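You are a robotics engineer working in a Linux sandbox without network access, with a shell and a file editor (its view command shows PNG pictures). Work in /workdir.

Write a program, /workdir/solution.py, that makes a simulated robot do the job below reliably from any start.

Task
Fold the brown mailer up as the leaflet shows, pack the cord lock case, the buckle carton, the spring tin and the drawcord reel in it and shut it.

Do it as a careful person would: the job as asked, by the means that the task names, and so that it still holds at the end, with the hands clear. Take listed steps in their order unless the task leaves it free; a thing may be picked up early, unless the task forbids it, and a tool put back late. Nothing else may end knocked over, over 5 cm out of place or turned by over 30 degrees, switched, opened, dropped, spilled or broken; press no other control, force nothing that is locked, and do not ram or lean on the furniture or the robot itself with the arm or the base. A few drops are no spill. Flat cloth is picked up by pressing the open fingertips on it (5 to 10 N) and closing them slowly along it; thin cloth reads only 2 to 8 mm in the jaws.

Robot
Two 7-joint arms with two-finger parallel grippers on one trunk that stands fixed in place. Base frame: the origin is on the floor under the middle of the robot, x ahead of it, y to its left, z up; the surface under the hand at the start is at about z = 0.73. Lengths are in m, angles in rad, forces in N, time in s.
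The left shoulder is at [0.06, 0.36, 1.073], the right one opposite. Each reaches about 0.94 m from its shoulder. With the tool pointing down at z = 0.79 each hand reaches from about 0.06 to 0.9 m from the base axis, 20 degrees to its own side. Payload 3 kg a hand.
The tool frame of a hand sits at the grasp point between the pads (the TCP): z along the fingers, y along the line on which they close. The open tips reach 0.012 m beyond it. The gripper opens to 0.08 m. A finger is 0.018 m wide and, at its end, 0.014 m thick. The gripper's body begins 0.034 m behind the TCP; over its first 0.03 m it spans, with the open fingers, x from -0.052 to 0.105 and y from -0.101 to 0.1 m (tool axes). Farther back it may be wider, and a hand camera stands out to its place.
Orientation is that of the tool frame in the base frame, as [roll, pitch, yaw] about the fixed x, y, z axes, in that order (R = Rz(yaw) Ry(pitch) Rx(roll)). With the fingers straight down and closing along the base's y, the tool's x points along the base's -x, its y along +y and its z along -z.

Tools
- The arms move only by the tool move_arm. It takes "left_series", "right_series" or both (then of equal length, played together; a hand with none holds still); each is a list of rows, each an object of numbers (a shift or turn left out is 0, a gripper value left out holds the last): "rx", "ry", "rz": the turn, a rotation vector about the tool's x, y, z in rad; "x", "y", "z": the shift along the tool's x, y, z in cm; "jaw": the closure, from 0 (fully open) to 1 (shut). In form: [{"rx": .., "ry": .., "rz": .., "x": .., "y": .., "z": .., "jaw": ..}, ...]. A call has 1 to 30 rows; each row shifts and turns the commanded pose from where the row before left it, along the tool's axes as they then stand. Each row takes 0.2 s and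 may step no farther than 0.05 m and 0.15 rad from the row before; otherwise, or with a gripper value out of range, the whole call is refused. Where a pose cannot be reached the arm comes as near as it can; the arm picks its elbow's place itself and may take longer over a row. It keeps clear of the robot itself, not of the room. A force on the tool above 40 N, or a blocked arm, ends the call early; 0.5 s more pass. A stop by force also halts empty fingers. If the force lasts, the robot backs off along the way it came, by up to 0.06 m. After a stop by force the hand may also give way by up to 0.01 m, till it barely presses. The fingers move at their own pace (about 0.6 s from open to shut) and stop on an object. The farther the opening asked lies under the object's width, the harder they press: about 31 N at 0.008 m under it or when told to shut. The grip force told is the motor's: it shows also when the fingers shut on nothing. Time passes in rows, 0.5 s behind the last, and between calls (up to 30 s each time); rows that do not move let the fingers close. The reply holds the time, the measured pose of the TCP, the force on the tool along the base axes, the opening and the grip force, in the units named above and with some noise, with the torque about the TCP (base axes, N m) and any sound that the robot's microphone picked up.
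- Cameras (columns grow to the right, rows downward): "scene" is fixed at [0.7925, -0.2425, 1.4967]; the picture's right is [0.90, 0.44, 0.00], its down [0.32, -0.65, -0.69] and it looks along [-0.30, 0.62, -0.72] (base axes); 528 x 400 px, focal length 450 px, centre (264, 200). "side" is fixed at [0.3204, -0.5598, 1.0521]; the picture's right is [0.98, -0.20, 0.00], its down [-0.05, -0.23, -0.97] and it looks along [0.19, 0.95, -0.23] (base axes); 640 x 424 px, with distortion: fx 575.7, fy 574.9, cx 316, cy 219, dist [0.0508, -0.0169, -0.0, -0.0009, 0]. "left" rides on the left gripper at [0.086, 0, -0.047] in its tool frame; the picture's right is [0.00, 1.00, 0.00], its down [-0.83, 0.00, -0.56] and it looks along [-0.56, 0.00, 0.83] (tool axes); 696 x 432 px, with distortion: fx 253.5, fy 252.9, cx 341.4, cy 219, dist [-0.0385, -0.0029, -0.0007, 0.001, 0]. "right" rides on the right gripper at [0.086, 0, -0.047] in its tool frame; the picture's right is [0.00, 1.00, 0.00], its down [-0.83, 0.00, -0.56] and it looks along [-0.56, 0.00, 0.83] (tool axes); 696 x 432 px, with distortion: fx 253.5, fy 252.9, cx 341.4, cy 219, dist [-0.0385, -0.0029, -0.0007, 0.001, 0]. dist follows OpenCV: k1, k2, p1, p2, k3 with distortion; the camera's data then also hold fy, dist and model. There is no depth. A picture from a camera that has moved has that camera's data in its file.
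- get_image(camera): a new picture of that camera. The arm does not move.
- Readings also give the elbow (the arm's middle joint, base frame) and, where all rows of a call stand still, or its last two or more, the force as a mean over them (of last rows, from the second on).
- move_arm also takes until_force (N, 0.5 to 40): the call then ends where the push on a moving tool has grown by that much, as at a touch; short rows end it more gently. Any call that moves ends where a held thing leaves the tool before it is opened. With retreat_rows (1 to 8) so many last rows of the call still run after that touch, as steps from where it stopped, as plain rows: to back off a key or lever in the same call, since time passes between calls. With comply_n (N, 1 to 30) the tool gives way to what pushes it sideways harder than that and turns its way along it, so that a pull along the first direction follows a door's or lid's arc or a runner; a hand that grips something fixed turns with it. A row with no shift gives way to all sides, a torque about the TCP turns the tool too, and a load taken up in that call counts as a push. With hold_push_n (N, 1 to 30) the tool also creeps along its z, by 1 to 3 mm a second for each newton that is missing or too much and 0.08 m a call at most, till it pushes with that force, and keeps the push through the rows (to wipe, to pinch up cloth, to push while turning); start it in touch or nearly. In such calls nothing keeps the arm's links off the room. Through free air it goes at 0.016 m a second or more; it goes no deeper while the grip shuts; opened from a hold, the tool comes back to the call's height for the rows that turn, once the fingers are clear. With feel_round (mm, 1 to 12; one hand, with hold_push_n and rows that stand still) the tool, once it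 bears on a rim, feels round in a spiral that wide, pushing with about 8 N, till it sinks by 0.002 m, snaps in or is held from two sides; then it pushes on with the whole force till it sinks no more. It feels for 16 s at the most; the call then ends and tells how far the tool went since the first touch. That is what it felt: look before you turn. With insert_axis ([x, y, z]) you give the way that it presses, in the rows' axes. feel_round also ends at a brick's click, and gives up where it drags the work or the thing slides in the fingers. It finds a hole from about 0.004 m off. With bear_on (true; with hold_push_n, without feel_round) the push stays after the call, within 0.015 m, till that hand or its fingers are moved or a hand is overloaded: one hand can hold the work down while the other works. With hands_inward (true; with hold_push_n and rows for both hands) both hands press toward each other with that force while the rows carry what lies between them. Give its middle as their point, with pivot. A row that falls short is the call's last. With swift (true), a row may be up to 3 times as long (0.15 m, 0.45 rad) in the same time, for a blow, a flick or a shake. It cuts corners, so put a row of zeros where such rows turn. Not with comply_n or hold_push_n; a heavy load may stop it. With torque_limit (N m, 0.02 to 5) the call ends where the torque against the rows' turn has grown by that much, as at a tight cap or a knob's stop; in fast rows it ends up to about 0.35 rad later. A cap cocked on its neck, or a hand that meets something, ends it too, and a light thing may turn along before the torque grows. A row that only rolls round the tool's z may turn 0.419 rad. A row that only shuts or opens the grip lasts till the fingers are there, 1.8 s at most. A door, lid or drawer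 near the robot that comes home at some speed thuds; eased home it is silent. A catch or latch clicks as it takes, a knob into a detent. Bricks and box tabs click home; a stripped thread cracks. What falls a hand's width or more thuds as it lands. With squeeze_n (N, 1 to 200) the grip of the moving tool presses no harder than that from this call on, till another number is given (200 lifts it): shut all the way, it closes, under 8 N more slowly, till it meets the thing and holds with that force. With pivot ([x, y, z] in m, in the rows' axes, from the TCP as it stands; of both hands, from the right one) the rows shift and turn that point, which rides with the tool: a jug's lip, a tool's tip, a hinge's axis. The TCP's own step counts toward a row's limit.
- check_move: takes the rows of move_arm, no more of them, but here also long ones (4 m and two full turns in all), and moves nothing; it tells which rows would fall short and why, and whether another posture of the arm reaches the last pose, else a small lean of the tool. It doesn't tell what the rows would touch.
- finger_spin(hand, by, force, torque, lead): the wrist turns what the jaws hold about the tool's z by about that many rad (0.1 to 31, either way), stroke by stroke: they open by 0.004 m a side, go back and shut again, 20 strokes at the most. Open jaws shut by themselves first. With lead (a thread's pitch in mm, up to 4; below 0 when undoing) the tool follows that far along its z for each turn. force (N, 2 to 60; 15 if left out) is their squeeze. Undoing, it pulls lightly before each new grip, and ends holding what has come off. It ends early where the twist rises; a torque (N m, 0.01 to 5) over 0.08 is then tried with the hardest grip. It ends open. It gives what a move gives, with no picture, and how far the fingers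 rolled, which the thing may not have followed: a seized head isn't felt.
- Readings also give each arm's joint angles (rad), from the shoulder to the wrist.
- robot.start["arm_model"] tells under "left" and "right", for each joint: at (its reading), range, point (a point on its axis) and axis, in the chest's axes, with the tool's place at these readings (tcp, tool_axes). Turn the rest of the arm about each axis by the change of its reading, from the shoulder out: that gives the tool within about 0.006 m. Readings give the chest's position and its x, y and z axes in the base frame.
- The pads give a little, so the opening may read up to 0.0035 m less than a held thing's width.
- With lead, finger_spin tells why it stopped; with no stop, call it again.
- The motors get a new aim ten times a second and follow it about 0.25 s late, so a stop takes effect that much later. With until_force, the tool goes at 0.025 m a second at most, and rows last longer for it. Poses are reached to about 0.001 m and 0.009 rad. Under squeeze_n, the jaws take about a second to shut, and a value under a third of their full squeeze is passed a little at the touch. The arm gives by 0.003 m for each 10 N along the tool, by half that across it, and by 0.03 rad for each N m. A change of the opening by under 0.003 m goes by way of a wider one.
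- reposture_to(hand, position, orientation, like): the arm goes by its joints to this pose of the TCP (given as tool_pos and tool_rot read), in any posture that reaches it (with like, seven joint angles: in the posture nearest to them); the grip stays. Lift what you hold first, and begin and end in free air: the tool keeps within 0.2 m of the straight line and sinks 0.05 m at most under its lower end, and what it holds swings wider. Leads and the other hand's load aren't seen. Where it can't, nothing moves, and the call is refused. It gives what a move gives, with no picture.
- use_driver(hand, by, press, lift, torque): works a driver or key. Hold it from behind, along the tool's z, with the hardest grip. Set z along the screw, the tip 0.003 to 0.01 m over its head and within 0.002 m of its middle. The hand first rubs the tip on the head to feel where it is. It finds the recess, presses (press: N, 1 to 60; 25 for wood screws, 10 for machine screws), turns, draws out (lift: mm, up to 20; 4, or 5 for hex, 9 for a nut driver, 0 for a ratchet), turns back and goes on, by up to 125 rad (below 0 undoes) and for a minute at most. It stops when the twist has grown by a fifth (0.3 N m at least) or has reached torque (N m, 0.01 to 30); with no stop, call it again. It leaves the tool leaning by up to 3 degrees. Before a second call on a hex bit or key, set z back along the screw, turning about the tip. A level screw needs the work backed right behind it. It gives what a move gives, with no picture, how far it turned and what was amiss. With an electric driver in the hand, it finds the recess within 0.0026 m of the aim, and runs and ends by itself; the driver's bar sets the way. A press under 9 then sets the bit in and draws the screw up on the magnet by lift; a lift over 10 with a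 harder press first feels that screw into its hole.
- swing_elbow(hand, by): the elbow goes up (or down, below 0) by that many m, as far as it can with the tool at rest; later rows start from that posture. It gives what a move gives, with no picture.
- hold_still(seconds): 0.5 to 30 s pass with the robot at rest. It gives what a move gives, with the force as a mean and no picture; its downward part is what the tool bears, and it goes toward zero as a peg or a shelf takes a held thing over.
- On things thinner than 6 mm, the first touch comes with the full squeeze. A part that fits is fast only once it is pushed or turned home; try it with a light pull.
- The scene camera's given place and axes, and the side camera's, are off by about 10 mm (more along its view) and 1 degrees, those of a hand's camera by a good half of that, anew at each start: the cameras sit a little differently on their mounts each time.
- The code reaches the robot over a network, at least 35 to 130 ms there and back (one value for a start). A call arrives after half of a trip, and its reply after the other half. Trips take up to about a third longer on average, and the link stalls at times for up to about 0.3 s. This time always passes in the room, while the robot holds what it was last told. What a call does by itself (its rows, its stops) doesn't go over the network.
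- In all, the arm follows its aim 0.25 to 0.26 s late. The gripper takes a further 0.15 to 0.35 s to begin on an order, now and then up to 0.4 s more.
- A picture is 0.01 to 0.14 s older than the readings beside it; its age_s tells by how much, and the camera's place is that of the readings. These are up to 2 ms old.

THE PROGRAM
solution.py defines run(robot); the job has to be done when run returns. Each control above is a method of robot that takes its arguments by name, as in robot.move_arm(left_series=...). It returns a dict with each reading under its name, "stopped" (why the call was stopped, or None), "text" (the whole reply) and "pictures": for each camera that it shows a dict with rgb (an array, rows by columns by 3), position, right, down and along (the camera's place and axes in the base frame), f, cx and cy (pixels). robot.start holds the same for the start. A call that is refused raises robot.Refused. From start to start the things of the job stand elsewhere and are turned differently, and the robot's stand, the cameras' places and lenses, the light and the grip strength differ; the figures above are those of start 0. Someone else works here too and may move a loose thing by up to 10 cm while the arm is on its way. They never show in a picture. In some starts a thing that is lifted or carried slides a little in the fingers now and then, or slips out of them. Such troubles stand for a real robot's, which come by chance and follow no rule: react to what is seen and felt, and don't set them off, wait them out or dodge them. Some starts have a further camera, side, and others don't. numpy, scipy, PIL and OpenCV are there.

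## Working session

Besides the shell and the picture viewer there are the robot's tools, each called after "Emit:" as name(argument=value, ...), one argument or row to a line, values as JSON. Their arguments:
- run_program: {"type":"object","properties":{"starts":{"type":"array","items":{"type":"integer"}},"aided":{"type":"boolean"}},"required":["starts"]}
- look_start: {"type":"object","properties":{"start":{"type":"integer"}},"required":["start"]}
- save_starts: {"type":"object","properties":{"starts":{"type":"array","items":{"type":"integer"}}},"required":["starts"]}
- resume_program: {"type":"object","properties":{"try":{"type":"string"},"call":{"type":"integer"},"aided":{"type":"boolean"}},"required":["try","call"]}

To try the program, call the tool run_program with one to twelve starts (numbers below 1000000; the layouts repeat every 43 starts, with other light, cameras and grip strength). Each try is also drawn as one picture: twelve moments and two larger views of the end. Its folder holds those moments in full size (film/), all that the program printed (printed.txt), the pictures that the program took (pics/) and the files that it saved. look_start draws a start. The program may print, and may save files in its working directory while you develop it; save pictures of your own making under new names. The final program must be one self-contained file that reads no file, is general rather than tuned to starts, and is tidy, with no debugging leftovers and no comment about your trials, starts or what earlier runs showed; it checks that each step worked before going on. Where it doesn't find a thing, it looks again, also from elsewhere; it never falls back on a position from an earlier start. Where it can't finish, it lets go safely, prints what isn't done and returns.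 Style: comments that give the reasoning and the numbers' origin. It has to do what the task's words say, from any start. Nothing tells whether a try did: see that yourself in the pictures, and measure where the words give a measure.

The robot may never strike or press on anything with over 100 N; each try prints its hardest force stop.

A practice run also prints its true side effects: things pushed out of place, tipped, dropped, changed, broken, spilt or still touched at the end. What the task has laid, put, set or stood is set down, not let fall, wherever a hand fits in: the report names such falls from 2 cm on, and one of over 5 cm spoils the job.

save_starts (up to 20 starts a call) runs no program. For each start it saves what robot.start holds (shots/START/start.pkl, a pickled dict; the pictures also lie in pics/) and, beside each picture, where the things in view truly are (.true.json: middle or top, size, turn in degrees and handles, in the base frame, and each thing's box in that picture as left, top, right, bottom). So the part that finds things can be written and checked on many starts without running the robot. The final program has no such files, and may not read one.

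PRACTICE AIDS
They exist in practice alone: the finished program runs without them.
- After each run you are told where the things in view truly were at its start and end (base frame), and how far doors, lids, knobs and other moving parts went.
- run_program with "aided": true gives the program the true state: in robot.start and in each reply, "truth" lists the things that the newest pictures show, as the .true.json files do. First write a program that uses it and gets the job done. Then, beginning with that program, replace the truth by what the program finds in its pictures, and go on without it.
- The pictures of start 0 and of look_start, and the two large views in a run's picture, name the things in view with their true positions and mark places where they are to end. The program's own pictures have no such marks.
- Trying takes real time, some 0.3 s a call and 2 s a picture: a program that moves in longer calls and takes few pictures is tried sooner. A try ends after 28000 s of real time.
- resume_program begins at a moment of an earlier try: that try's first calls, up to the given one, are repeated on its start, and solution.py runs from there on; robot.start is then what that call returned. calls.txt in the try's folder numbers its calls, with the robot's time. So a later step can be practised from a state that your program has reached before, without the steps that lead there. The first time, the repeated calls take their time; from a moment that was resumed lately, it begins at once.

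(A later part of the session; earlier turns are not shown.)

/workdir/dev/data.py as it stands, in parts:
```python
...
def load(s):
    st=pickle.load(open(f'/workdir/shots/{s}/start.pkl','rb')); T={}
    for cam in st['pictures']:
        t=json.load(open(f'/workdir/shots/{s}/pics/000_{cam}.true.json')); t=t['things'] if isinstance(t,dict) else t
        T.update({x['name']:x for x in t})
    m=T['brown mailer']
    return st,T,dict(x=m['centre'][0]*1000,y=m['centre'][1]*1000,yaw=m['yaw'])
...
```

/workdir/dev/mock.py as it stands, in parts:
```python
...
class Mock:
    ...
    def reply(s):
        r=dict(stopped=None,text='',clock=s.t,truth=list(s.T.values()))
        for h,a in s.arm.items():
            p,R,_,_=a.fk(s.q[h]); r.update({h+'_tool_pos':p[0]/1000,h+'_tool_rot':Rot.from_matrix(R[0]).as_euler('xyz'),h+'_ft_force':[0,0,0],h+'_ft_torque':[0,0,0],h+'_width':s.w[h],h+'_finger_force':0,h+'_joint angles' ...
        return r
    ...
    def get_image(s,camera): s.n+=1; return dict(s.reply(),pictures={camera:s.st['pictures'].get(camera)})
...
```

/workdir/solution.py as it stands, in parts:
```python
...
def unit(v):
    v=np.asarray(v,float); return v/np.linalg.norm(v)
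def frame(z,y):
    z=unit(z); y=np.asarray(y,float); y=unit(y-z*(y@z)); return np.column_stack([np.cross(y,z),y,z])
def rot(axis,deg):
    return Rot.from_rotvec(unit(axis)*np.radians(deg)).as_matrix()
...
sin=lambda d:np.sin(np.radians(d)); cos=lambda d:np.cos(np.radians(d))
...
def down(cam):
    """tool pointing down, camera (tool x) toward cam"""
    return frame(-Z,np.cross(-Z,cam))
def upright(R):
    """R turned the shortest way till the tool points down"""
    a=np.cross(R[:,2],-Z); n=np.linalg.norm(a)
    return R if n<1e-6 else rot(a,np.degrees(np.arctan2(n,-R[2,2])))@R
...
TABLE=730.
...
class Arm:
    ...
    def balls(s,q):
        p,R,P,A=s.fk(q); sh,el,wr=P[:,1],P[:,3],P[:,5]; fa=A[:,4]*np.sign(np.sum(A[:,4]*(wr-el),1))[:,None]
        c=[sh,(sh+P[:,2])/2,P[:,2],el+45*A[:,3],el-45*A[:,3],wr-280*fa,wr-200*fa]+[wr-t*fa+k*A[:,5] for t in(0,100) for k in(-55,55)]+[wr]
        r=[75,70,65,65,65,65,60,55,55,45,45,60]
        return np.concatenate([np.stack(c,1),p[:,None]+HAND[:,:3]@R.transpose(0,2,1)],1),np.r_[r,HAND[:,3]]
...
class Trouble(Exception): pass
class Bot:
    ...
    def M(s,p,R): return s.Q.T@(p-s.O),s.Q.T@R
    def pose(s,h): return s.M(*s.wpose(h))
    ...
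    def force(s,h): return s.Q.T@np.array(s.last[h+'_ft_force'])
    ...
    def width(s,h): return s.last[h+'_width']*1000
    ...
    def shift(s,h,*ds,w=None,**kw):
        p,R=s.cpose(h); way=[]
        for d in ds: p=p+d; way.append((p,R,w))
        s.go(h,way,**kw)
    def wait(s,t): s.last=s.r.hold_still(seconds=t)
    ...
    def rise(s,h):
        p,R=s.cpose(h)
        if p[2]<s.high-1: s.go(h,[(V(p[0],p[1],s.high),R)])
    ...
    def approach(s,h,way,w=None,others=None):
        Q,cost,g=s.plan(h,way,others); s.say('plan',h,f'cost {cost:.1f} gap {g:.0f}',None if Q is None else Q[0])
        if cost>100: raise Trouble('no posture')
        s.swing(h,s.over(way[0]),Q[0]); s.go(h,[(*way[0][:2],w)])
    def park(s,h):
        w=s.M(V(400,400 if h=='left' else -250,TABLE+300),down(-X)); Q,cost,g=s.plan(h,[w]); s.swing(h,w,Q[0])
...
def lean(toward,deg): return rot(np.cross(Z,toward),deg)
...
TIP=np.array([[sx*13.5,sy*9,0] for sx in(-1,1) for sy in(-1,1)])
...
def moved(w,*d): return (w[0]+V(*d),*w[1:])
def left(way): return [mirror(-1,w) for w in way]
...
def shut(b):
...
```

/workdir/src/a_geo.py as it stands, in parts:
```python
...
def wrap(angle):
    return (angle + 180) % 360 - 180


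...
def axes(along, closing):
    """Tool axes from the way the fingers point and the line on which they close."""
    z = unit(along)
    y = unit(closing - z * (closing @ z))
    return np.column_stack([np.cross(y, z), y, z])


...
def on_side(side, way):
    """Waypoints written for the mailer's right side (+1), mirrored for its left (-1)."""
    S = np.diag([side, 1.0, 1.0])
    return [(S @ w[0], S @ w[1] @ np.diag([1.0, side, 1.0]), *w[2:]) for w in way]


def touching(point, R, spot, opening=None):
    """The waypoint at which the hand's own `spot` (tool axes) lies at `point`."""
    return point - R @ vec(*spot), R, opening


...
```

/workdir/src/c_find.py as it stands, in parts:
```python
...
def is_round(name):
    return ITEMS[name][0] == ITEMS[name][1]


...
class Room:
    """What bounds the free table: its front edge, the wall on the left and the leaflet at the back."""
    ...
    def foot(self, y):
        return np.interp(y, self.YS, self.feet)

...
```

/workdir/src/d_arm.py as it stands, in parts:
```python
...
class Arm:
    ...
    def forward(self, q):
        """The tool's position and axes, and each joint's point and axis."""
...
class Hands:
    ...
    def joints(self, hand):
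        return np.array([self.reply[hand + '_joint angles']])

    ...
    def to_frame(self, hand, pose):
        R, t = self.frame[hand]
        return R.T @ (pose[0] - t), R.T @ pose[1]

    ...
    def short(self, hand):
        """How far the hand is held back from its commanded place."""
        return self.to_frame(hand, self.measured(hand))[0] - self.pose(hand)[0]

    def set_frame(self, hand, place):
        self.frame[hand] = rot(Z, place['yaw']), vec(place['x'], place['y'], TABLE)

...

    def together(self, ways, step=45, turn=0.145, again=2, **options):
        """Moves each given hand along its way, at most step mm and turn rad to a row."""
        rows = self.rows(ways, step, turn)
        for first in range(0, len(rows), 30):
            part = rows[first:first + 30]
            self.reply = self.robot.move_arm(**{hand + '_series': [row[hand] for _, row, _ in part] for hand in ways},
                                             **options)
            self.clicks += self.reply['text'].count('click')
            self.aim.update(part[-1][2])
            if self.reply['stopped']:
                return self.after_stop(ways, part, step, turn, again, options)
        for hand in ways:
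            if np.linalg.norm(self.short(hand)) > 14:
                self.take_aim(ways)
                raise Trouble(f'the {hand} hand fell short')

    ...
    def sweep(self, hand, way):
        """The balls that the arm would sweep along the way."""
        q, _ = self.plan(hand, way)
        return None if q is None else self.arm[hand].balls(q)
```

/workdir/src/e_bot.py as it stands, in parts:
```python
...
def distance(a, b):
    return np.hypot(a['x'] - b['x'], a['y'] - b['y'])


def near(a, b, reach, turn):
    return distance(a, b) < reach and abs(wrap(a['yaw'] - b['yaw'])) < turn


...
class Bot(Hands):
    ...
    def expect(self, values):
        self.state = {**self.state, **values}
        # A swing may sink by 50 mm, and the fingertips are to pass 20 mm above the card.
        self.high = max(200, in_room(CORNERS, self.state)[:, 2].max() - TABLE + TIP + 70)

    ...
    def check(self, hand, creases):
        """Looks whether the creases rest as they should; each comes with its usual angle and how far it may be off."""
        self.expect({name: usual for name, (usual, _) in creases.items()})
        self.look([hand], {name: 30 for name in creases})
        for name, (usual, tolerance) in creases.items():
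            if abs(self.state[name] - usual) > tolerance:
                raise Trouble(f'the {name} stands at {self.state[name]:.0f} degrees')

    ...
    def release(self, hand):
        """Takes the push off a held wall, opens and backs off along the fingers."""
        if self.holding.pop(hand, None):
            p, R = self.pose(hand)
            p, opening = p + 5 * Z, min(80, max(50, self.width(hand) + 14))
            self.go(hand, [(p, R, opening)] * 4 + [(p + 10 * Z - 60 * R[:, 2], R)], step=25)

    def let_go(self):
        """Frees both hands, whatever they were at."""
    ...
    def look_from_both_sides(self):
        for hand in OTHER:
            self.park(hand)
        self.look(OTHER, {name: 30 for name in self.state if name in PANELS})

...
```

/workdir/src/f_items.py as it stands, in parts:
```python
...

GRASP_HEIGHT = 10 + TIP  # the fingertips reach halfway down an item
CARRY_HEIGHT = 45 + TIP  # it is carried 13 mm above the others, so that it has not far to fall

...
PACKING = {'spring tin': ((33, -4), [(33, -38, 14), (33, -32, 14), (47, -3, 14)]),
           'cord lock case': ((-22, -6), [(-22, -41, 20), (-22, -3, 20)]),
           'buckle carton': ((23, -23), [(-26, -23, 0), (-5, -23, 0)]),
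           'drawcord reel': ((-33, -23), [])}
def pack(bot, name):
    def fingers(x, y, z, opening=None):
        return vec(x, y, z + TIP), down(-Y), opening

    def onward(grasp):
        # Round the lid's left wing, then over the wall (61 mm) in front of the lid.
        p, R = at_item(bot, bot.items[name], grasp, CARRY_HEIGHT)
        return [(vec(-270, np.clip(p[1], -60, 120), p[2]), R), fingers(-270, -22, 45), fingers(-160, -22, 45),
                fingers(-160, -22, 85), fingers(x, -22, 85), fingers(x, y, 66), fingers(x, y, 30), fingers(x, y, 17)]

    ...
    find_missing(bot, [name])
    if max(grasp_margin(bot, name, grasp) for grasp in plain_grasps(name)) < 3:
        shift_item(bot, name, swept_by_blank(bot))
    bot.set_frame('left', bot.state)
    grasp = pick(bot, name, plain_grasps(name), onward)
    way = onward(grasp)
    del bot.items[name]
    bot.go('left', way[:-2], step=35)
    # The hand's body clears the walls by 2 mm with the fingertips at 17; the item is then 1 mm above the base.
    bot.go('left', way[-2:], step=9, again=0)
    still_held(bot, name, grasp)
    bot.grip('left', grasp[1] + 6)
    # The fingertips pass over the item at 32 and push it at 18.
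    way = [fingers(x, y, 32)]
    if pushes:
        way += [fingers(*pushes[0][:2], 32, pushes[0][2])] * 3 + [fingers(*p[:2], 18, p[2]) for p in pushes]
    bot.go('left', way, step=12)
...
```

```bash
cd /workdir/src; sed -i 's/GRASP_HEIGHT = 10 + TIP/GRASP_HEIGHT = 11 + TIP/; s/CARRY_HEIGHT = 45 + TIP  # it is carried 13 mm/CARRY_HEIGHT = 45 + TIP  # it is carried 12 mm/; s/fingers(x, y, 17)\]/fingers(x, y, 18)]/; s/by 2 mm with the fingertips at 17; the item is then 1 mm/by 3 mm with the fingertips at 18; the item is then 4 mm/' f_items.py
cat > g_fold.py <<'E'


# ---------------------------------------------------------------- raising the front and back walls
# A crease springs back: bent to an angle, it comes to rest at about 0.6 of what that angle has over 14 degrees.
# So whatever has to stay up by itself is bent well beyond its place. Waypoints are in the mailer's frame.

def turned_round(way):
    """The same waypoints with the camera on the other side of the fingers."""
    return [(w[0], w[1] @ np.diag([-1.0, -1.0, 1.0]), *w[2:]) for w in way]


def variants():
    """The ways of doing a thing from either side, with the camera either way round."""
    return [lambda way, side=side, turn=turn: turn(on_side(side, way)) for side in (1, -1) for turn in (list, turned_round)]


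def tip_corners(opening=0):
    """The corners of the fingertips' end, in the tool frame."""
    return np.array([(x, side * (13.5 + opening / 2), TIP) for x in (-9, 9) for side in (-1, 1)])


def wedge(turn, roll, tilt, y, z):
    """The shut fingertips before the front wall, with their foremost corner at y and their lowest at z."""
    R = rot(X, tilt) @ rot(Y, roll) @ rot(Z, turn) @ down(-Y)
    corners = tip_corners() @ R.T
    return vec(35, y - corners[:, 1].max(), z - corners[:, 2].min()), R, 0


def raise_front(bot):
    """One hand holds the blank down; the other works a corner of its fingertips under the front wall's edge.

    The fingertips are as blunt as the card is thick. Pressed against the edge (at y = -113), they roll so that
    the corner in touch carries it up, then swivel the other corner in below it, and rock back onto their heel.
    """
    if bot.state.get('front', 0) > 40:
        return
    start = wedge(-8, 0, 2, -124, 20)
    wriggle = [wedge(*w) for w in ((-8, 5, 3, -109.5, 0), (-8, 11, 5, -109, 0), (0, 11, 6, -109, 0), (8, 11, 7, -108.5, 0),
                                   (8, 8, 15, -107.5, 0), (8, 4, 24, -105, 0), (4, 0, 25, -102, 3))]
    push = [wedge(0, 0, 25, -55.5 - 48 * cos(a) - HALF_CARD * sin(a), 48 * sin(a) - 7.6) for a in range(20, 106, 5)]
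    work = [start, wriggle[1], wriggle[5], push[8], push[-1]]
    # The holding fingertips touch at z = 18; 7 mm more give about 20 N.
    hold = [(vec(-30, 66, z), lean(-X, 25) @ down(-X), 58) for z in (50, 23, 11)]
    options = []
    for worker in OTHER:
        bot.set_frame(worker, bot.state)
        bot.set_frame(OTHER[worker], bot.state)
        for variant in variants():
            q, cost = bot.plan(worker, variant(work))
            for turn in (list, turned_round) if cost < UNREACHABLE else ():
                swept = bot.arm[worker].balls(q)
                total = cost + bot.plan(OTHER[worker], turn(variant(hold)), swept)[1]
                options.append((total, worker, variant, turn(variant(hold)), swept))
    if not options:
        raise Trouble('the front wall is out of reach')
    _, worker, variant, hold, swept = min(options, key=lambda option: option[0])
    holder = OTHER[worker]
    bot.approach(holder, hold, swept)
    bot.go(holder, hold[1:2], step=15)
    bot.holding[holder] = 'base'
    bot.go(holder, hold[2:] * 2, step=4)
    bot.approach(worker, variant(work))
    bot.go(worker, variant([wedge(-8, 0, 2, -121, 4)]), step=8)
    bot.go(worker, variant([wedge(-8, 0, 2, -120, 0)] * 2 + [wedge(-8, 0, 2, -109.5, 0)]), step=2, again=0)
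    # Where the edge is as seen, it holds the hand back by 3 mm; the rest is what the look was off by.
    off = bot.short(worker)[1] + 3
    for _ in range(3):
        if off < 1.2:
            break
        bot.shift(worker, 2 * Y, step=2, again=0)
        wriggle = [moved(w, y=2) for w in wriggle]
        off = bot.short(worker)[1] + 3
    bot.go(worker, variant([moved(w, y=off) for w in wriggle]), step=1.5, turn=0.035, again=0)
    bot.go(worker, variant(push), step=6)
    bot.wait(3)
    bot.go(worker, variant(push[::-3] + [moved(push[2], y=-30, z=10)]), step=15)
    bot.rise(worker)
    bot.release(holder)
    bot.rise(holder)
    bot.check(worker, {'front': (55, 20)})


def front_grip(angle, lift=0, opening=None, up=50, x=63, tilt=25):
    """The jaws on the front wall, which stands at this angle; the hand leans outward along the wall."""
    Q = rot(X, 90 - angle)
    return vec(x, -55.5, HALF_CARD + lift) + Q @ Z * up, Q @ lean(X, tilt) @ down(X), opening


def pinch(bot, hand, way, kind, leave_room=None):
    """Comes in along the way's first two waypoints and shuts the jaws on the card."""
    bot.approach(hand, way, leave_room)
    bot.holding[hand] = kind
    bot.go(hand, way[1:2], step=15)
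    bot.grip(hand, 0)
    still_pinched(bot, hand)


def still_pinched(bot, hand):
    if not 1.5 < bot.width(hand) < 8:
        raise Trouble(f'the {hand} hand has no hold of the {bot.holding[hand]}')


def carry_places(start, goal, step=20):
    """The places that the blank passes, turning about its middle (y = 80), which goes straight."""
    def middle(place):
        return vec(place['x'] - 80 * sin(place['yaw']), place['y'] + 80 * cos(place['yaw']))

    turn = wrap(goal['yaw'] - start['yaw'])
    places = []
    for share in np.linspace(0, 1, 2 + int(max(distance(start, goal), 4 * abs(turn)) / step)):
        (x, y), yaw = middle(start) + share * (middle(goal) - middle(start)), start['yaw'] + share * turn
        places.append({'x': x + 80 * sin(yaw), 'y': y - 80 * cos(yaw), 'yaw': yaw})
    return places


def bring(bot, goal):
    """Carries the mailer to the goal by its front wall, in two goes where one arm cannot turn it so far."""
    def way_of(hand, variant, tilt, places):
        angle = max(64, bot.state['front'])
        # Lifted by 45 mm it clears what lies about; the tuck's end trails on the table.
        grips = variant([front_grip(a, lift, w, up, 58, tilt) for a, lift, w, up in
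                         ((angle, 0, 44, 95), (angle, 0, 44, 49), (max(angle, 70), 45, 0, 49), (max(angle, 70), 0, 0, 49))])
        way = grips[:2]
        for place, grip in [(place, grips[2]) for place in places] + [(places[-1], grips[3])]:
            R = rot(Z, place['yaw'])
            way.append(bot.to_frame(hand, (vec(place['x'], place['y'], TABLE) + R @ grip[0], R @ grip[1])))
        return way

    for _ in range(3):
        if near(bot.state, goal, 20, 6):
            return
        for hand in OTHER:
            bot.release(hand)
            bot.set_frame(hand, bot.state)
        whole = carry_places(bot.state, goal, 60)
        options = []
        for penalty, places in ((0, whole), (8, whole[:len(whole) // 2 + 1])):
            options += [(bot.plan(hand, way_of(hand, variant, tilt, places))[1] + penalty, hand, variant, tilt, places)
                        for hand in OTHER for variant in variants() for tilt in (0, 25)]
            cost, *best = min(options, key=lambda option: option[0])
            if cost < 8:
                break
        hand, places = best[0], best[-1]
        pinch(bot, hand, way_of(*best), 'front wall')
        way = way_of(*best)
        bot.go(hand, way[2:-1], step=20, turn=0.1)
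        bot.go(hand, way[-1:], step=12)
        bot.expect(places[-1])
        bot.release(hand)
        bot.rise(hand)
        bot.look([hand], {'front': 15})
    if not near(bot.state, goal, 20, 6):
        raise Trouble('the mailer is not at the place of work')


def tip_up_base(bot):
    """The back wall has no free edge to get under. So the lid is held down and the base is swung up about the
    back crease by the front wall; laid down again, it leaves the lid standing off the table."""
    def grip(angle, opening=None, up=48):
        return front_grip(angle, 0, opening, up, 55, 0)

    def tipped(angle):
        # The front wall leans back meanwhile, so that the hand can stay nearly upright.
        return moved(grip(angle + np.interp(angle, [0, 25, 65], [72, 50, 30])), y=111 * (1 - cos(angle)), z=111 * sin(angle))

    if bot.state.get('back', 0) > 12:
        return
    bring(bot, bot.first_place)
    angle = max(64, bot.state['front'])
    hold = [(vec(-64, 165, z), lean(-X, 25) @ down(-X), 70) for z in (40, 22, 12)]
    work = [grip(angle, 44, 95), grip(angle), tipped(25), tipped(50), tipped(65), grip(125)]
    bot.set_frame('right', bot.state)
    bot.approach('left', hold, bot.sweep('right', work))
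    bot.holding['left'] = 'lid'
    bot.go('left', hold[1:2])
    bot.go('left', hold[2:] * 2, step=4)
    pinch(bot, 'right', work, 'front wall')
    bot.go('right', [tipped(a) for a in [*range(0, 65, 5), *range(65, 29, -5)]], step=12)
    bot.shift('left', 20 * Z, vec(-130, 0, 50), vec(0, -40, 100))
    del bot.holding['left']
    bot.go('right', [tipped(a) for a in range(25, -1, -5)], step=12)
    still_pinched(bot, 'right')
    bot.go('right', [grip(a) for a in [*range(79, 126, 7), 125]])
    bot.wait(4)
    bot.go('right', [grip(a) for a in range(121, 71, -7)])
    bot.release('right')
    bot.rise('right')
    bot.check('right', {'front': (70, 15), 'back': (21, 11)})


def raise_back(bot):
    """The left hand's fingers get under the tuck's end and push lid and back wall over; the right holds a flap down."""
    def push(angle, reach, tilt):
        point = vec(np.interp(angle, [50, 110], [50, 0]), 55.5 + reach * cos(angle), reach * sin(angle))
        return touching(point, lean(Y, tilt) @ down(-Y), (9, 0, TIP), 0)

    if bot.state['back'] > 65:
        return
    bring(bot, bot.first_place)
    angle = bot.state['back']
    # Toward the end the fingers slide down to the back wall, so that its crease bends and not the lid's.
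    way = [moved(push(angle - 4, 228, 20), z=50), push(angle - 4, 228, 20), push(angle + 2, 205, 20)] + [
        push(*p) for p in ((30, 200, 20), (40, 192, 20), (50, 185, 25), (60, 180, 30), (70, 178, 35), (80, 175, 35),
                           (90, 175, 35), (100, 172, 35), (110, 160, 35), (118, 120, 35), (124, 90, 35), (130, 80, 35),
                           (136, 80, 35)) if p[0] > angle + 5]
    hold = [(vec(180, 0, z), lean(X, 18) @ down(X), 80) for z in (30, 10.5)]
    bot.approach('right', hold)
    bot.holding['right'] = 'flap'
    bot.go('right', hold[1:] * 2, step=5)
    bot.approach('left', way)
    bot.go('left', way[1:-6], step=20)
    bot.go('left', way[-6:-1], step=15)
    bot.go('left', way[-1:], step=5)
    bot.wait(12)
    bot.expect({'back': 74})
    bot.go('left', way[:-10:-1] + [push(50, 240, 20)], step=25)
    bot.rise('left')
    bot.release('right')
    bot.rise('right')
    bot.check('right', {'back': (76, 12), 'lid': (2, 10)})


# ---------------------------------------------------------------- ears and side walls
# Waypoints are written for the right side and mirrored for the left.

def hold_front(bot):
    """The right hand holds the front wall upright, slides the mailer to the place of work and presses it down."""
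    angle = bot.state['front']
    pinch(bot, 'right', [front_grip(angle, 0, 50, 100), front_grip(angle), front_grip(90), front_grip(68, 85)], 'front wall')
    bot.go('right', [front_grip(90, 1)], step=15, turn=0.07)
    bot.set_frame('right', bot.place)
    bot.go('right', [front_grip(90, 1)], step=15)
    bot.go('right', [front_grip(90, -3.5)] * 2, step=2)
    still_pinched(bot, 'right')
    bot.expect({**bot.place, 'front': 90})


def lid_grip(angle, lift=0, opening=None, out=0, bend=0):
    """The left hand's jaws on the lid's upper left corner, the back wall standing at this angle."""
    Q, way_in = rot(X, angle + bend), unit([1, -1, 0])
    crease = vec(0, 55.5, HALF_CARD + lift) + rot(X, angle) @ Y * 58
    return crease + Q @ (vec(-74, 99.5, 0) - out * way_in), Q @ axes(way_in, Z), opening


def hold_lid(bot):
    """The left hand takes the lid's corner, which keeps it out of the right hand's way, and presses the mailer down."""
    if bot.holding.get('left') == 'lid':
        return
    angle, bend = bot.state['back'], bot.state.get('lid', 0)
    way = [lid_grip(angle, 0, 60, 70, bend), lid_grip(angle, bend=bend), lid_grip(92), lid_grip(70, 85)]
    pinch(bot, 'left', way, 'lid')
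    bot.go('left', [lid_grip(angle, -4, bend=bend)], step=2)
    bot.go('left', [lid_grip(82, -4)], step=6)
    bot.expect({'back': 82, 'lid': 0})


def back_ear_start(angle):
    """The rear finger's pad behind the back ear; the open jaws then reach round it."""
    out = rot(Z, -0.6 * max(angle, 0)) @ X
    opening = np.interp(angle, [10, 50], [44, 26])
    point = vec(90, 59, 32) + rot(Z, -angle) @ vec(35, HALF_CARD, 0)
    return touching(point, lean(out, 22) @ down(out), (-9, -opening / 2, TIP), opening)


def ear_push(angle, y, way, reach, tilt):
    """The inner finger of the open hand against an ear hinged at y; way: +1 for the front ear, -1 for the back one."""
    along, normal = vec(cos(angle), way * sin(angle), 0), vec(sin(angle), -way * cos(angle), 0)
    # The middle of the fingertip keeps this far from the card's middle.
    away = HALF_CARD + 7.5 * abs(normal[0]) + 9 * abs(normal[1])
    return touching(vec(90, y, 30) + reach * along + away * normal, lean(-Y, tilt) @ down(-Y), (0, 47.5, TIP), 80)


def fold_ears(bot, hand, name):
    """Bends both ears of a side to 145 degrees, so that they rest at about 73."""
    def back(angle):
        return ear_push(angle, 59, -1, 38, 15)

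    def front(angle, more=0):
        return ear_push(angle, -55.5 - 25 * cos(bot.state['front']) - more, 1, 36, 0)

    first = back_ear_start(-12)
    parts = [([moved(first, 45, 0, 30), moved(first, 30), first], 45),
             ([back_ear_start(a) for a in range(0, 81, 10)], 10),
             ([back_ear_start(a) for a in (60, 40, 20)] + [moved(back_ear_start(20), *d) for d in ((40, -10, 10), (60, -20, 60))]
              + [moved(back(28), 35, -10, 50), moved(back(28), 30)], 45),
             ([back(a) for a in range(28, 149, 10)], 10),
             ([back(a) for a in range(138, 57, -20)] + [moved(back(58), 20), moved(back(58), 20, -10, 48)]
              + [moved(front(-15, 6), z=48), front(-15, 6)], 45),
             ([front(a) for a in range(0, 146, 12)], 10),
             ([front(a) for a in range(120, 59, -20)] + [moved(front(60), 30, 0, 60)], 45)]
    ears = {f'{name} front ear': (73, 25), f'{name} back ear': (73, 25)}
    if all(bot.state.get(ear, 0) > 48 for ear in ears):
        return
    bot.approach(hand, on_side(SIDE[hand], [w for way, _ in parts for w in way[::2]]))
    for way, step in parts:
        bot.go(hand, on_side(SIDE[hand], way), step=step)
    bot.rise(hand)
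    bot.check(hand, ears)


def flap_ramp(angle, tilt, y=-28):
    """The side of the shut fingers, 22 mm from their end, under the tip of the side flap (122 mm long)."""
    tip = vec(93.4, y, HALF_CARD) + rot(Y, -angle) @ vec(122, 0, -HALF_CARD)
    return touching(tip, lean(X, tilt) @ down(X), (-9, 0, TIP - 22), 0)


def flap_peg(x, z, tilt, turn, y):
    """The shut fingertips with their innermost corner at x and z."""
    R = lean(X, tilt) @ down(rot(Z, -turn) @ X)
    corner = min(tip_corners() @ R.T, key=lambda corner: corner[0])
    return vec(x - corner[0], y, z - corner[2]), R, 0


def raise_flap(bot, hand, holder_at, sag):
    """The other hand lifts the mailer by 85 mm; this one gets under the side flap, which rises on it as the
    mailer comes down again, and pushes it upright. sag: how much less than the holder the flap is lifted."""
    holder, side = OTHER[hand], SIDE[hand]
    lifts = vec(85, 80, 73, 65, 55, 45, 35, 25, 15, 7, 0, -3.5)
    heights = np.maximum(0, lifts * (1 - sag / 85))
    ramp = [moved(flap_ramp(np.degrees(np.arcsin((heights[0] - z) / 122)), 29, -22), 3, 0, z) for z in heights]
    under = [moved(ramp[0], 28, 0, 40), moved(ramp[0], 28), ramp[0]]
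    up = [flap_ramp(a, 35) for a in (44, 50, 56)] + [flap_peg(95 + 98 * cos(a), HALF_CARD + 98 * sin(a), 35, 0, -28)
                                                    for a in range(64, 95, 6)]
    bot.approach(hand, on_side(side, [moved(under[0], z=30)] + under + ramp[::3] + up[::2]))
    bot.go(holder, [holder_at(z) for z in (3, 20, 85)], step=20, turn=0.1)
    try:
        bot.go(hand, on_side(side, under), step=18)
        bot.together({holder: [holder_at(z) for z in lifts], hand: on_side(side, ramp)}, step=12)
    except Trouble:
        # What is held aloft is set down before it is let go of.
        bot.go(holder, [holder_at(0)], step=12, again=0)
        raise
    bot.go(hand, on_side(side, up), step=12)
    bot.wait(2)
    bot.go(hand, on_side(side, up[::-2] + [moved(up[0], 30)]), step=30)
    bot.rise(hand)
    bot.check(hand, {f'{hand} outer wall': (46, 18)})
    still_pinched(bot, holder)


def prepare_left(bot):
    if bot.state.get('left outer wall', 0) > 28:
        return
    if not near(bot.state, bot.place, 200, 15):
        bring(bot, bot.place)
    hold_front(bot)
    fold_ears(bot, 'left', 'left')
    raise_flap(bot, 'left', lambda lift: front_grip(np.interp(lift, [0, 40], [78, 68]), lift), 10)
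    bot.expect({'front': 78})


def prepare_right(bot):
    if bot.state.get('right outer wall', 0) > 28:
        return
    bring(bot, bot.place)
    hold_lid(bot)
    bot.expect({'front': 72})
    fold_ears(bot, 'right', 'right')
    raise_flap(bot, 'right', lambda lift: lid_grip(np.interp(lift, [0, 40], [78, 70]), lift), 7)
    # If the lid has slid in the jaws, it is taken anew for the next step.
    R, t = bot.frame['left']
    if np.abs(R.T @ (vec(bot.state['x'], bot.state['y'], TABLE) - t)).max() > 5:
        bot.release('left')


# ---------------------------------------------------------------- rolling the side walls in

def straddle(pad, z, opening, y=-12):
    """The jaws across the side wall, the inner pad at x = pad and the fingertips at z."""
    return vec(pad + opening / 2, y, z + TIP), down(-Y), opening


def corner_grip(x, y, z, opening, turn, tilt=0, roll=0):
    """The jaws aslant across the front corner, given by the outer finger's pad."""
    out, along = rot(Z, -turn) @ X, rot(Z, -turn) @ Y
    return touching(vec(x, y, z), lean(out, tilt) @ lean(-along, roll) @ down(-along), (0, -opening / 2, TIP), opening)


def flap_upright(bot, hand):
    """Waypoints from beside the resting flap till it stands nearly upright, with the hand turning meanwhile."""
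    angle = min(bot.state[f'{hand} outer wall'] - 13, 50)
    ramp = [flap_ramp(a, np.interp(a, [25, 45], [25, 35])) for a in np.linspace(angle, 60, 5)]
    return [moved(ramp[0], 25, 0, 40), moved(ramp[0], 25)] + ramp + [flap_peg(135, 91, 35, 30, -25)]


def seat_wall(bot, hand, y):
    """Closes the jaws on the doubled wall and presses its top down with the palm till both tabs click home."""
    def both_pads(z, opening, x=90):
        return straddle(x - opening / 2, z, opening, y)

    def go(way, **options):
        bot.go(hand, on_side(SIDE[hand], way), **options)

    go([straddle(*p, y) for p in ((52, 33, 45), (57, 28, 40), (62, 24, 35), (67, 22, 30), (72, 22, 24), (78, 22, 18))], step=4)
    bot.clicks = 0
    # The wall is three cards thick, 9.4 mm. The tabs slip into their slots only while it is held lightly.
    for light in (9, 7, 4):
        go([both_pads(20, 14, 88)] * 2, step=6)
        bot.grip(hand, 0)
        if bot.width(hand) > 16:
            raise Trouble(f'the {hand} inner wall is jammed')
        bot.grip(hand, light)
        go([both_pads(12, light)], step=3)
        go([both_pads(9, light)] * 2, step=3)
        go([both_pads(9, 14)] * 3)
        go([straddle(70, 9, 30, y)] * 2 + [straddle(70, 25, 30, y)])
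        if bot.clicks >= 2:
            break
    bot.rise(hand)
    bot.expect({'front': 89, 'back': 89, f'{hand} front ear': 90, f'{hand} back ear': 90})
    bot.check(hand, {f'{hand} outer wall': (90, 8), f'{hand} wall top': (86, 20), f'{hand} inner wall': (94, 30)})


def roll_right(bot):
    """The inner wall fits between the front and back walls only if both stand upright. The left hand sets the
    back wall so; the right catches the front wall with its outer finger while the inner one folds the flap over."""
    bring(bot, bot.place)
    hold_lid(bot)
    up = flap_upright(bot, 'right') + [flap_peg(*p) for p in ((128, 93, 35, 60, -25), (120, 94, 32, 90, -28),
                                                              (107, 95, 26, 110, -30), (95, 96, 18, 125, -34))]
    catch = [corner_grip(120, -78, 76, 56, 55, 20, 4)] + [
        corner_grip(*p, 66, 70, 23, 12) for p in ((110, -90, 68), (100, -92, 58), (92, -90, 49), (92, -74, 49), (92, -57, 49))]
    fold = [corner_grip(*p) for p in ((93, -56.5, 48, 64, 60, 18, 12), (94, -56, 47, 60, 50, 11, 12), (95, -55, 43, 56, 43, 4, 8))]
    square = [corner_grip(*p) for p in ((97, -55, 42, 54, 25), (98, -52, 42, 52, 10), (98, -40, 40, 50, 0), (97, -22, 35, 50, 0))]
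    bot.approach('right', up + catch + fold + square)
    bot.go('right', up[1:] + catch[:2], step=11)
    bot.go('left', [lid_grip(92, -6, bend=-1)], step=8)
    bot.go('right', catch[2:], step=8)
    bot.go('right', fold, step=5, turn=0.08)
    bot.go('right', square, step=6, turn=0.1)
    seat_wall(bot, 'right', -22)


def roll_left(bot):
    """Both walls now stay up. The outer finger pushes the flap over, the inner one draws its end down inside."""
    bring(bot, bot.place)
    hold_front(bot)
    up = flap_upright(bot, 'left') + [flap_peg(*p) for p in ((128, 93, 35, 60, -20), (120, 94, 32, 90, -12),
                                                             (107, 95, 26, 90, -12), (95, 96, 18, 90, -12))]
    over = [straddle(*p) for p in ((90, 98, 50), (72, 88, 50), (60, 76, 50), (50, 63, 55))]
    inside = [straddle(*p) for p in ((48, 50, 55), (47, 44, 50), (47, 35, 50))]
    bot.approach('left', on_side(-1, up + over + inside))
    for way, step in ((up[1:], 12), (over, 8), (inside, 5)):
        bot.go('left', on_side(-1, way), step=step)
    seat_wall(bot, 'left', -12)
    bot.park('right')


# ---------------------------------------------------------------- shutting the lid

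def sideways(tilt=75):
    return lean(X, tilt) @ down(-X)


def hold_ledge(bot, hand):
    """Lays both fingers on a side wall's top (61 mm high) and presses with about 12 N."""
    def ledge(z):
        return touching(vec(91, -17, 61 + z), sideways(79), (-9, 0, TIP), 50)

    if bot.holding.get(hand) == 'ledge':
        return
    way = on_side(SIDE[hand], [moved(ledge(30), 50), ledge(12), ledge(0), ledge(-6)])
    bot.approach(hand, way)
    bot.holding[hand] = 'ledge'
    bot.go(hand, way[1:3], step=25)
    bot.go(hand, way[3:] * 2, step=3)


def bend_tuck(bot):
    """The left hand pinches the tuck and turns it about its crease; the lid gives way by about an eighth of that."""
    def grip(angle, out=0, opening=None):
        lid, R = -0.12 * angle, lean(X, 55) @ down(-X)
        Q = rot(X, angle + lid)
        return vec(0, 55.5, 59.5) + rot(X, lid) @ Z * 107.6 + Q @ (vec(62, 0, 35) - out * R[:, 2]), Q @ R, opening

    if bot.state.get('tuck', 0) > 32:
        return
    bring(bot, bot.place)
    hold_ledge(bot, 'right')
    angle = bot.state.get('tuck', 0)
    pinch(bot, 'left', on_side(-1, [grip(angle, 50, 50), grip(angle), grip(50), grip(100), grip(50, 60)]), 'tuck')
    bot.go('left', on_side(-1, [grip(a) for a in [*np.arange(angle, 100, 9), *[100] * 5, *range(95, 49, -9)]]))
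    bot.grip('left', 24)
    bot.go('left', on_side(-1, [grip(50, 60)]))
    del bot.holding['left']
    bot.rise('left')
    bot.check('left', {'tuck': (47, 17)})


def bend_wing(bot, hand):
    """A finger pushes the wing round from behind; the jaws then squeeze it flat on the lid, so that it rests at 93."""
    def push(angle):
        opening, reach = np.interp(angle, [30, 70, 90, 135], [10, 40, 40, 28]), np.interp(angle, [60, 90, 135], [40, 27, 32])
        # The front finger pushes first, with its outer face; from 90 degrees on it pulls with its pad.
        spot = (9, -opening / 2 - np.interp(angle, [70, 90], [13.5, 0]), TIP)
        return touching(vec(82, 55.5, 120) + rot(Z, -angle) @ vec(reach, HALF_CARD, 0), sideways(), spot, opening)

    def go(way, **options):
        bot.go(hand, on_side(SIDE[hand], way), **options)

    if bot.state.get(f'{hand} wing', 0) > 84:
        return
    bring(bot, bot.place)
    hold_ledge(bot, OTHER[hand])
    behind = moved(push(-12), y=22)
    bot.approach(hand, on_side(SIDE[hand], [moved(behind, 40), behind, push(50), push(135)]))
    go([behind])
    go([push(a) for a in range(0, 91, 10)], step=8)
    go([push(a) for a in range(99, 136, 9)], step=6)
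    (x, _, z), R, _ = moved(push(135), -3)
    go([(vec(x, 51, z), R, 18), (vec(x, 53, z), R, 10)])
    go([(vec(x, 54, z), R, 3)] * 6)
    go([(vec(x, 45, z), R, 50)] * 3 + [(vec(x + 90, 45, z), R, 50)])
    bot.rise(hand)
    bot.check(hand, {f'{hand} wing': (95, 14)})


def shut_lid(bot):
    """The right hand's open jaws stand like a roof over the lid's front edge: the rear finger presses the lid
    down while the front one steers the tuck in behind the front wall."""
    def on_lid(slope):
        point = vec(68, 55.5, 59.5) + rot(X, -slope) @ vec(0, -90, HALF_CARD)
        return touching(point, sideways(), (-9, -13.5, TIP), 0)

    def roof(slope, tuck, tilt):
        """The front pad on the tuck, 30 mm from its crease; opened so far that the rear fingertip meets the lid."""
        hinge, lid = vec(20, 55.5, 59.5), rot(X, -slope)
        point = hinge + lid @ (-107.6 * Y + rot(X, tuck) @ vec(0, -30, HALF_CARD))
        opening = min(80, (HALF_CARD - (point - hinge) @ lid[:, 2]) / (rot(X, tilt)[:, 1] @ lid[:, 2]))
        return touching(point, lean(-Y, tilt) @ down(X), (0, opening / 2, TIP), opening)

    def flat(y, z, opening):
        """Upright, given by the rear pad."""
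        return touching(vec(20, y, z), down(X), (0, -opening / 2, TIP), opening)

    bring(bot, bot.place) if bot.state.get('lid', 0) < 10 else None
    hold_ledge(bot, 'left')
    if bot.state.get('lid', 0) < 18:
        # The lid is first pushed down from behind, so that it rests leaning forward.
        bot.approach('right', [moved(on_lid(98), 60), on_lid(98), on_lid(30)])
        bot.go('right', [on_lid(98)])
        bot.go('right', [on_lid(a) for a in range(90, 29, -5)], step=10)
        bot.go('right', [on_lid(a) for a in range(40, 71, 10)] + [moved(on_lid(70), 40, 0, 30)])
        bot.expect({'lid': 27})
    if bot.state['lid'] < 70:
        way = [roof(*r) for r in ((56, 46, 5), (48, 48, 5), (42, 56, 5), (38, 70, 5), (35, 85, 6), (33, 98, 7),
                                  (31, 110, 8), (28, 110, 11), (24, 109, 14), (20, 106, 16))]
        bot.approach('right', [moved(way[0], z=30)] + way)
        bot.go('right', way, step=5)
        # The rear finger keeps the lid down while the front one rises clear of the front wall.
        p, R, opening = way[-1]
        _, y, z = p + R @ vec(0, -opening / 2, TIP)
        bot.go('right', [flat(y, z - 2, opening + 4), flat(y, 64, opening + 8)], step=4, turn=0.06)
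        bot.go('right', [flat(y, 100, 0), flat(-35, 100, 0), flat(-35, 80, 0)], step=15)
    else:
        bot.approach('right', [flat(-35, 110, 0), flat(-35, 60, 0)])
    bot.go('right', [flat(-35, 59.5, 0)] * 2, step=4)
    bot.wait(2)
    bot.rise('right')
    bot.release('left')
    bot.rise('left')
    bot.expect({'lid': 90, 'tuck': 90})
    bot.look_from_both_sides()
    if abs(bot.state['lid'] - 90) > 6:
        raise Trouble('the lid has not stayed shut')
E
cat > h_run.py <<'E'


# ---------------------------------------------------------------- the job

STEPS = [('finding the things', survey),
         ('making room', make_room),
         ('raising the front wall', raise_front),
         ('bending the back crease', tip_up_base),
         ('raising the back wall', raise_back),
         ('folding in the left ears', prepare_left),
         ('folding in the right ears', prepare_right),
         ('rolling in the right wall', roll_right),
         ('rolling in the left wall', roll_left),
         *[(f'packing the {name}', lambda bot, name=name: pack(bot, name)) for name in PACKING],
         ('bending the tuck', bend_tuck),
         ('bending the left wing', lambda bot: bend_wing(bot, 'left')),
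         ('bending the right wing', lambda bot: bend_wing(bot, 'right')),
         ('shutting the lid', shut_lid)]
ATTEMPTS = 4


def achieve(bot, name, step):
    """Tries a step till its checks pass; before each new attempt the hands let go and the mailer is found anew."""
    for attempt in range(ATTEMPTS):
        try:
            if attempt and bot.place:
                bot.look_from_both_sides()
            step(bot)
            return True
        except (Trouble, bot.robot.Refused) as trouble:
            print(f'{name}: {trouble}')
            bot.let_go()
    return False


def run(robot):
    bot = Bot(robot)
    for number, (name, step) in enumerate(STEPS):
        if not achieve(bot, name, step):
            print('Not done:', ', '.join(name for name, _ in STEPS[number:]))
            return
    print('The mailer is folded, packed and shut.')
E
cat > ../dev/tail.py <<'E'


# ================= DEV ONLY =================
import pickle, time, json, os, sys
np.set_printoptions(precision=1, suppress=True, linewidth=200)
LAST = __LAST__
RESUME = __RESUME__
AID = __AID__
TN = {'front wall': 'front', 'back wall': 'back', 'tuck flap': 'tuck', 'left lid wing': 'left wing', 'right lid wing': 'right wing'}
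AB = {'front': 'F', 'back': 'B', 'lid': 'L', 'tuck': 'T'}
for s_ in ('left', 'right'):
    for a_, b_ in (('outer wall', 'O'), ('wall top', 'P'), ('inner wall', 'I'), ('front ear', 'fe'), ('back ear', 'be'), ('wing', 'W')): AB[s_ + ' ' + a_] = s_[0] + b_
class Count:
    def __init__(s, robot): s._r = robot; s.n = 0; s.Refused = robot.Refused; s.start = robot.start; s.T = {}; s.fresh = set(); s.note(robot.start); s.clock = 0
    def note(s, r):
        t = r.get('truth') or []; t = t['things'] if isinstance(t, dict) else t
        s.T.update({x['name']: x for x in t}); s.fresh = {x['name'] for x in t}; s.clock = r.get('clock', 0)
    def __getattr__(s, name):
        def call(**kw):
            s.n += 1; r = getattr(s._r, name)(**kw); s.note(r)
            notes = [l for l in r['text'].split('\n') if l and not l.startswith(('clock', 'left_', 'right_', 'chest', 'left joints allow', 'right joints allow', 'stopped', 'stops so far', 'picture'))]
            if notes and name != 'get_image': print(f'[{s.n}] NOTE', notes)
            if r.get('stopped'): print(f'[{s.n}] STOP', r['stopped'][:150])
            return r
        return call
    def true(s):
        m = s.T.get('brown mailer')
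        if not m: return None
        st = {'x': m['centre'][0] * 1000, 'y': m['centre'][1] * 1000, 'yaw': m['yaw']}
        for n, t in s.T.items():
            k = TN.get(n[13:], n[13:])
            if 'now' in t and k in AB: st[k] = t['now']
        return st
_Bot = Bot
class Bot(_Bot):
    def say(s, *a): print(f'[{s.robot.n}]', *a)
    def angles(s, hand):
        t = s.robot.true()
        if not t: return ''
        m = s.robot.T['brown mailer']; R, o = s.frame[hand]; d = R.T @ (np.array(m['centre']) * 1000 - o)
        return ' '.join(f"{AB[k]}={v:.0f}{'' if any(TN.get(n[13:], n[13:]) == k for n in s.robot.fresh) else '?'}" for k, v in t.items() if k in AB and abs(v) > 2.5) + f" M({d[0]:.0f},{d[1]:.0f},{d[2]:.0f}) y{wrap(m['yaw'] - np.degrees(np.arctan2(R[1, 0], R[0, 0]))):.0f} t{m['tilt']}"
    def together(s, ways, **kw) if False else None
E
python3 - <<'E'
s=open('/workdir/dev/tail.py').read()
s=s[:s.index('    def together(s')]+'''    def together(s, ways, *a, **kw):
        f = sys._getframe(1)
        while f.f_code.co_name in ('go', 'grip', 'shift', 'rise'): f = f.f_back
        try: super().together(ways, *a, **kw)
        finally:
            for h in ways: s.say('   ', f'{f.f_code.co_name}:{f.f_lineno}', h[0], np.round(s.pose(h)[0]).astype(int), 'e', s.short(h), 'F', s.force(h), 'w', round(s.width(h), 1), '|', s.angles(h))
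    def swing(s, hand, way, leave_room=None):
        s.lastplan = None; super().swing(hand, way, leave_room); q, c = s.lastplan
        s.say('   swing', hand[0], f'cost {c:.1f}', q[0], '' if np.abs(q[0] - s.joints(hand)[0]).max() < 0.15 else f'DIFFERS {s.joints(hand)[0]}')
    def plan(s, *a):
        s.lastplan = super().plan(*a); return s.lastplan
    def shot(s, hand, picture=None):
        picture = s.robot.get_image(camera=hand)['pictures'][hand]
        s.taken.append(dict(n=s.robot.n, hand=hand, reply={k: v for k, v in s.reply.items() if k.startswith(('left', 'right'))}, true=s.robot.true(), things={k: v for k, v in s.robot.T.items() if k in ITEMS}))
        return super().shot(hand, picture)
    def report(s, t, share, prior, doubt, hands):
        e = {k: wrap(s.state.get(k, 0) - t.get(k, 0)) if k not in 'xy' else s.state[k] - t[k] for k in s.state}
        d = rot(Z, -t['yaw']) @ vec(e['x'], e['y'], 0)
        s.say('LOOK', ''.join(h[0] for h in hands), f"{share:.2f} err({d[0]:.1f},{d[1]:.1f}) {e['yaw']:.1f}", ' '.join(f'{AB[k]}{s.state[k]:.0f}({e[k]:+.0f})' for k in e if k in AB and (abs(e[k]) > 2.5 or k in doubt)))
        return e, d
    def look(s, hands, doubt=None):
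        prior = dict(s.state); t0 = time.time(); fail = None
        try: super().look(hands, doubt)
        except Trouble as e: fail = e
        t = s.robot.true(); s.looks.append(dict(n=s.robot.n, count=len(hands), prior=prior, doubt=doubt or {}, got=dict(s.state), share=SHARE[0]))
        if t:
            e, d = s.report(t, SHARE[0], prior, doubt or {}, hands)
            if AID and (fail or np.abs(d).max() > 4 or abs(e['yaw']) > 2.5 or any(abs(e[k]) > 12 for k in (doubt or {}))):
                s.say('!!! AIDED', fail); fail = None; s.expect({k: v for k, v in t.items() if k in 'x y yaw' or k in (doubt or {})})
                for h in hands: s.set_frame(h, s.state)
        else: s.say('LOOK', f'{SHARE[0]:.2f}', {AB.get(k, k): round(v) for k, v in s.state.items()})
        if fail: raise fail
    def spot(s, name, shots, area):
        ok = super().spot(name, shots, area); t = s.robot.T.get(name)
        if ok and t: i = s.items[name]; s.say('SPOT', name, f"({i['x']:.0f},{i['y']:.0f}) err({i['x'] - t['centre'][0] * 1000:.1f},{i['y'] - t['centre'][1] * 1000:.1f}) {0 if is_round(name) else wrap(2 * (i['yaw'] - t['yaw'])) / 2:.0f} score {i['score']:.2f}")
        else: s.say('SPOT', name, ok and s.items[name])
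        return ok
SHARE = [0]; _fit = fit_mailer
def fit_mailer(*a):
    r = _fit(*a); SHARE[0] = r[1]; return r
KEEP = ('aim', 'frame', 'room', 'high', 'mount', 'state', 'items', 'holding', 'first_place', 'place')
def run(robot):
    t0 = time.time(); r = Count(robot); first = 0
    if RESUME:
        log = pickle.load(open(f'/workdir/runs/{RESUME[0]}/log.pkl', 'rb')); first = RESUME[1]
        r.start = {**robot.start, **log['model']}
    bot = Bot(r); bot.taken = []; bot.looks = []; marks = {}
    if RESUME:
        m = log['marks'][first]; room = Room.__new__(Room); room.__dict__ = m['room']; m['room'] = room; r.T = {**m.pop('T'), **r.T}; m.pop('n'); bot.__dict__.update(m)
    try:
        for number, (name, step) in list(enumerate(STEPS))[first:LAST + 1]:
            bot.say(f'=== {number} {name} t={r.clock:.0f} real {time.time() - t0:.0f}')
            if number: marks[number] = pickle.loads(pickle.dumps({**{k: getattr(bot, k) for k in KEEP}, 'room': bot.room.__dict__, 'T': r.T, 'n': r.n}))
            if not achieve(bot, name, step): print('Not done:', name); break
            if number == 0:
                bot.say('room', bot.room.edge, bot.room.wall, bot.room.foot(bot.place['y']), bot.first_place, bot.place, bot.mount)
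                if r.true(): bot.report(r.true(), 0, {}, {}, '')
        else:
            if LAST + 1 < len(STEPS): marks[LAST + 1] = pickle.loads(pickle.dumps({**{k: getattr(bot, k) for k in KEEP}, 'room': bot.room.__dict__, 'T': r.T, 'n': r.n}))
    finally:
        bot.say(f'=== end t={r.clock:.0f} real {time.time() - t0:.0f}', bot.angles('left'))
        if not getattr(robot, 'mock', 0): pickle.dump(dict(marks=marks, taken=bot.taken, looks=bot.looks, mount=bot.mount, model={k: r.start[k] for k in ('arm_model', 'chest position', 'chest axes')}), open('log.pkl', 'wb'))
ATTEMPTS = __ATTEMPTS__
'''
open('/workdir/dev/tail.py','w').write(s)
E
cat > ../dev/build.sh <<'E'
#!/bin/bash
# build.sh final | LAST AID ATTEMPTS [run step]
cd /workdir
if [ "$1" = final ]; then cat src/[a-z]_*.py > solution.py; else
R=None; [ -n "$4" ] && R="('$4', $5)"
(cat src/[a-z]_*.py; sed "s/__LAST__/$1/; s/__AID__/$2/; s/__ATTEMPTS__/$3/; s/__RESUME__/$R/" dev/tail.py) > solution.py; fi
python3 -m py_compile solution.py
E
chmod +x ../dev/build.sh; ../dev/build.sh 99 1 1
```

```text
(no output)
```

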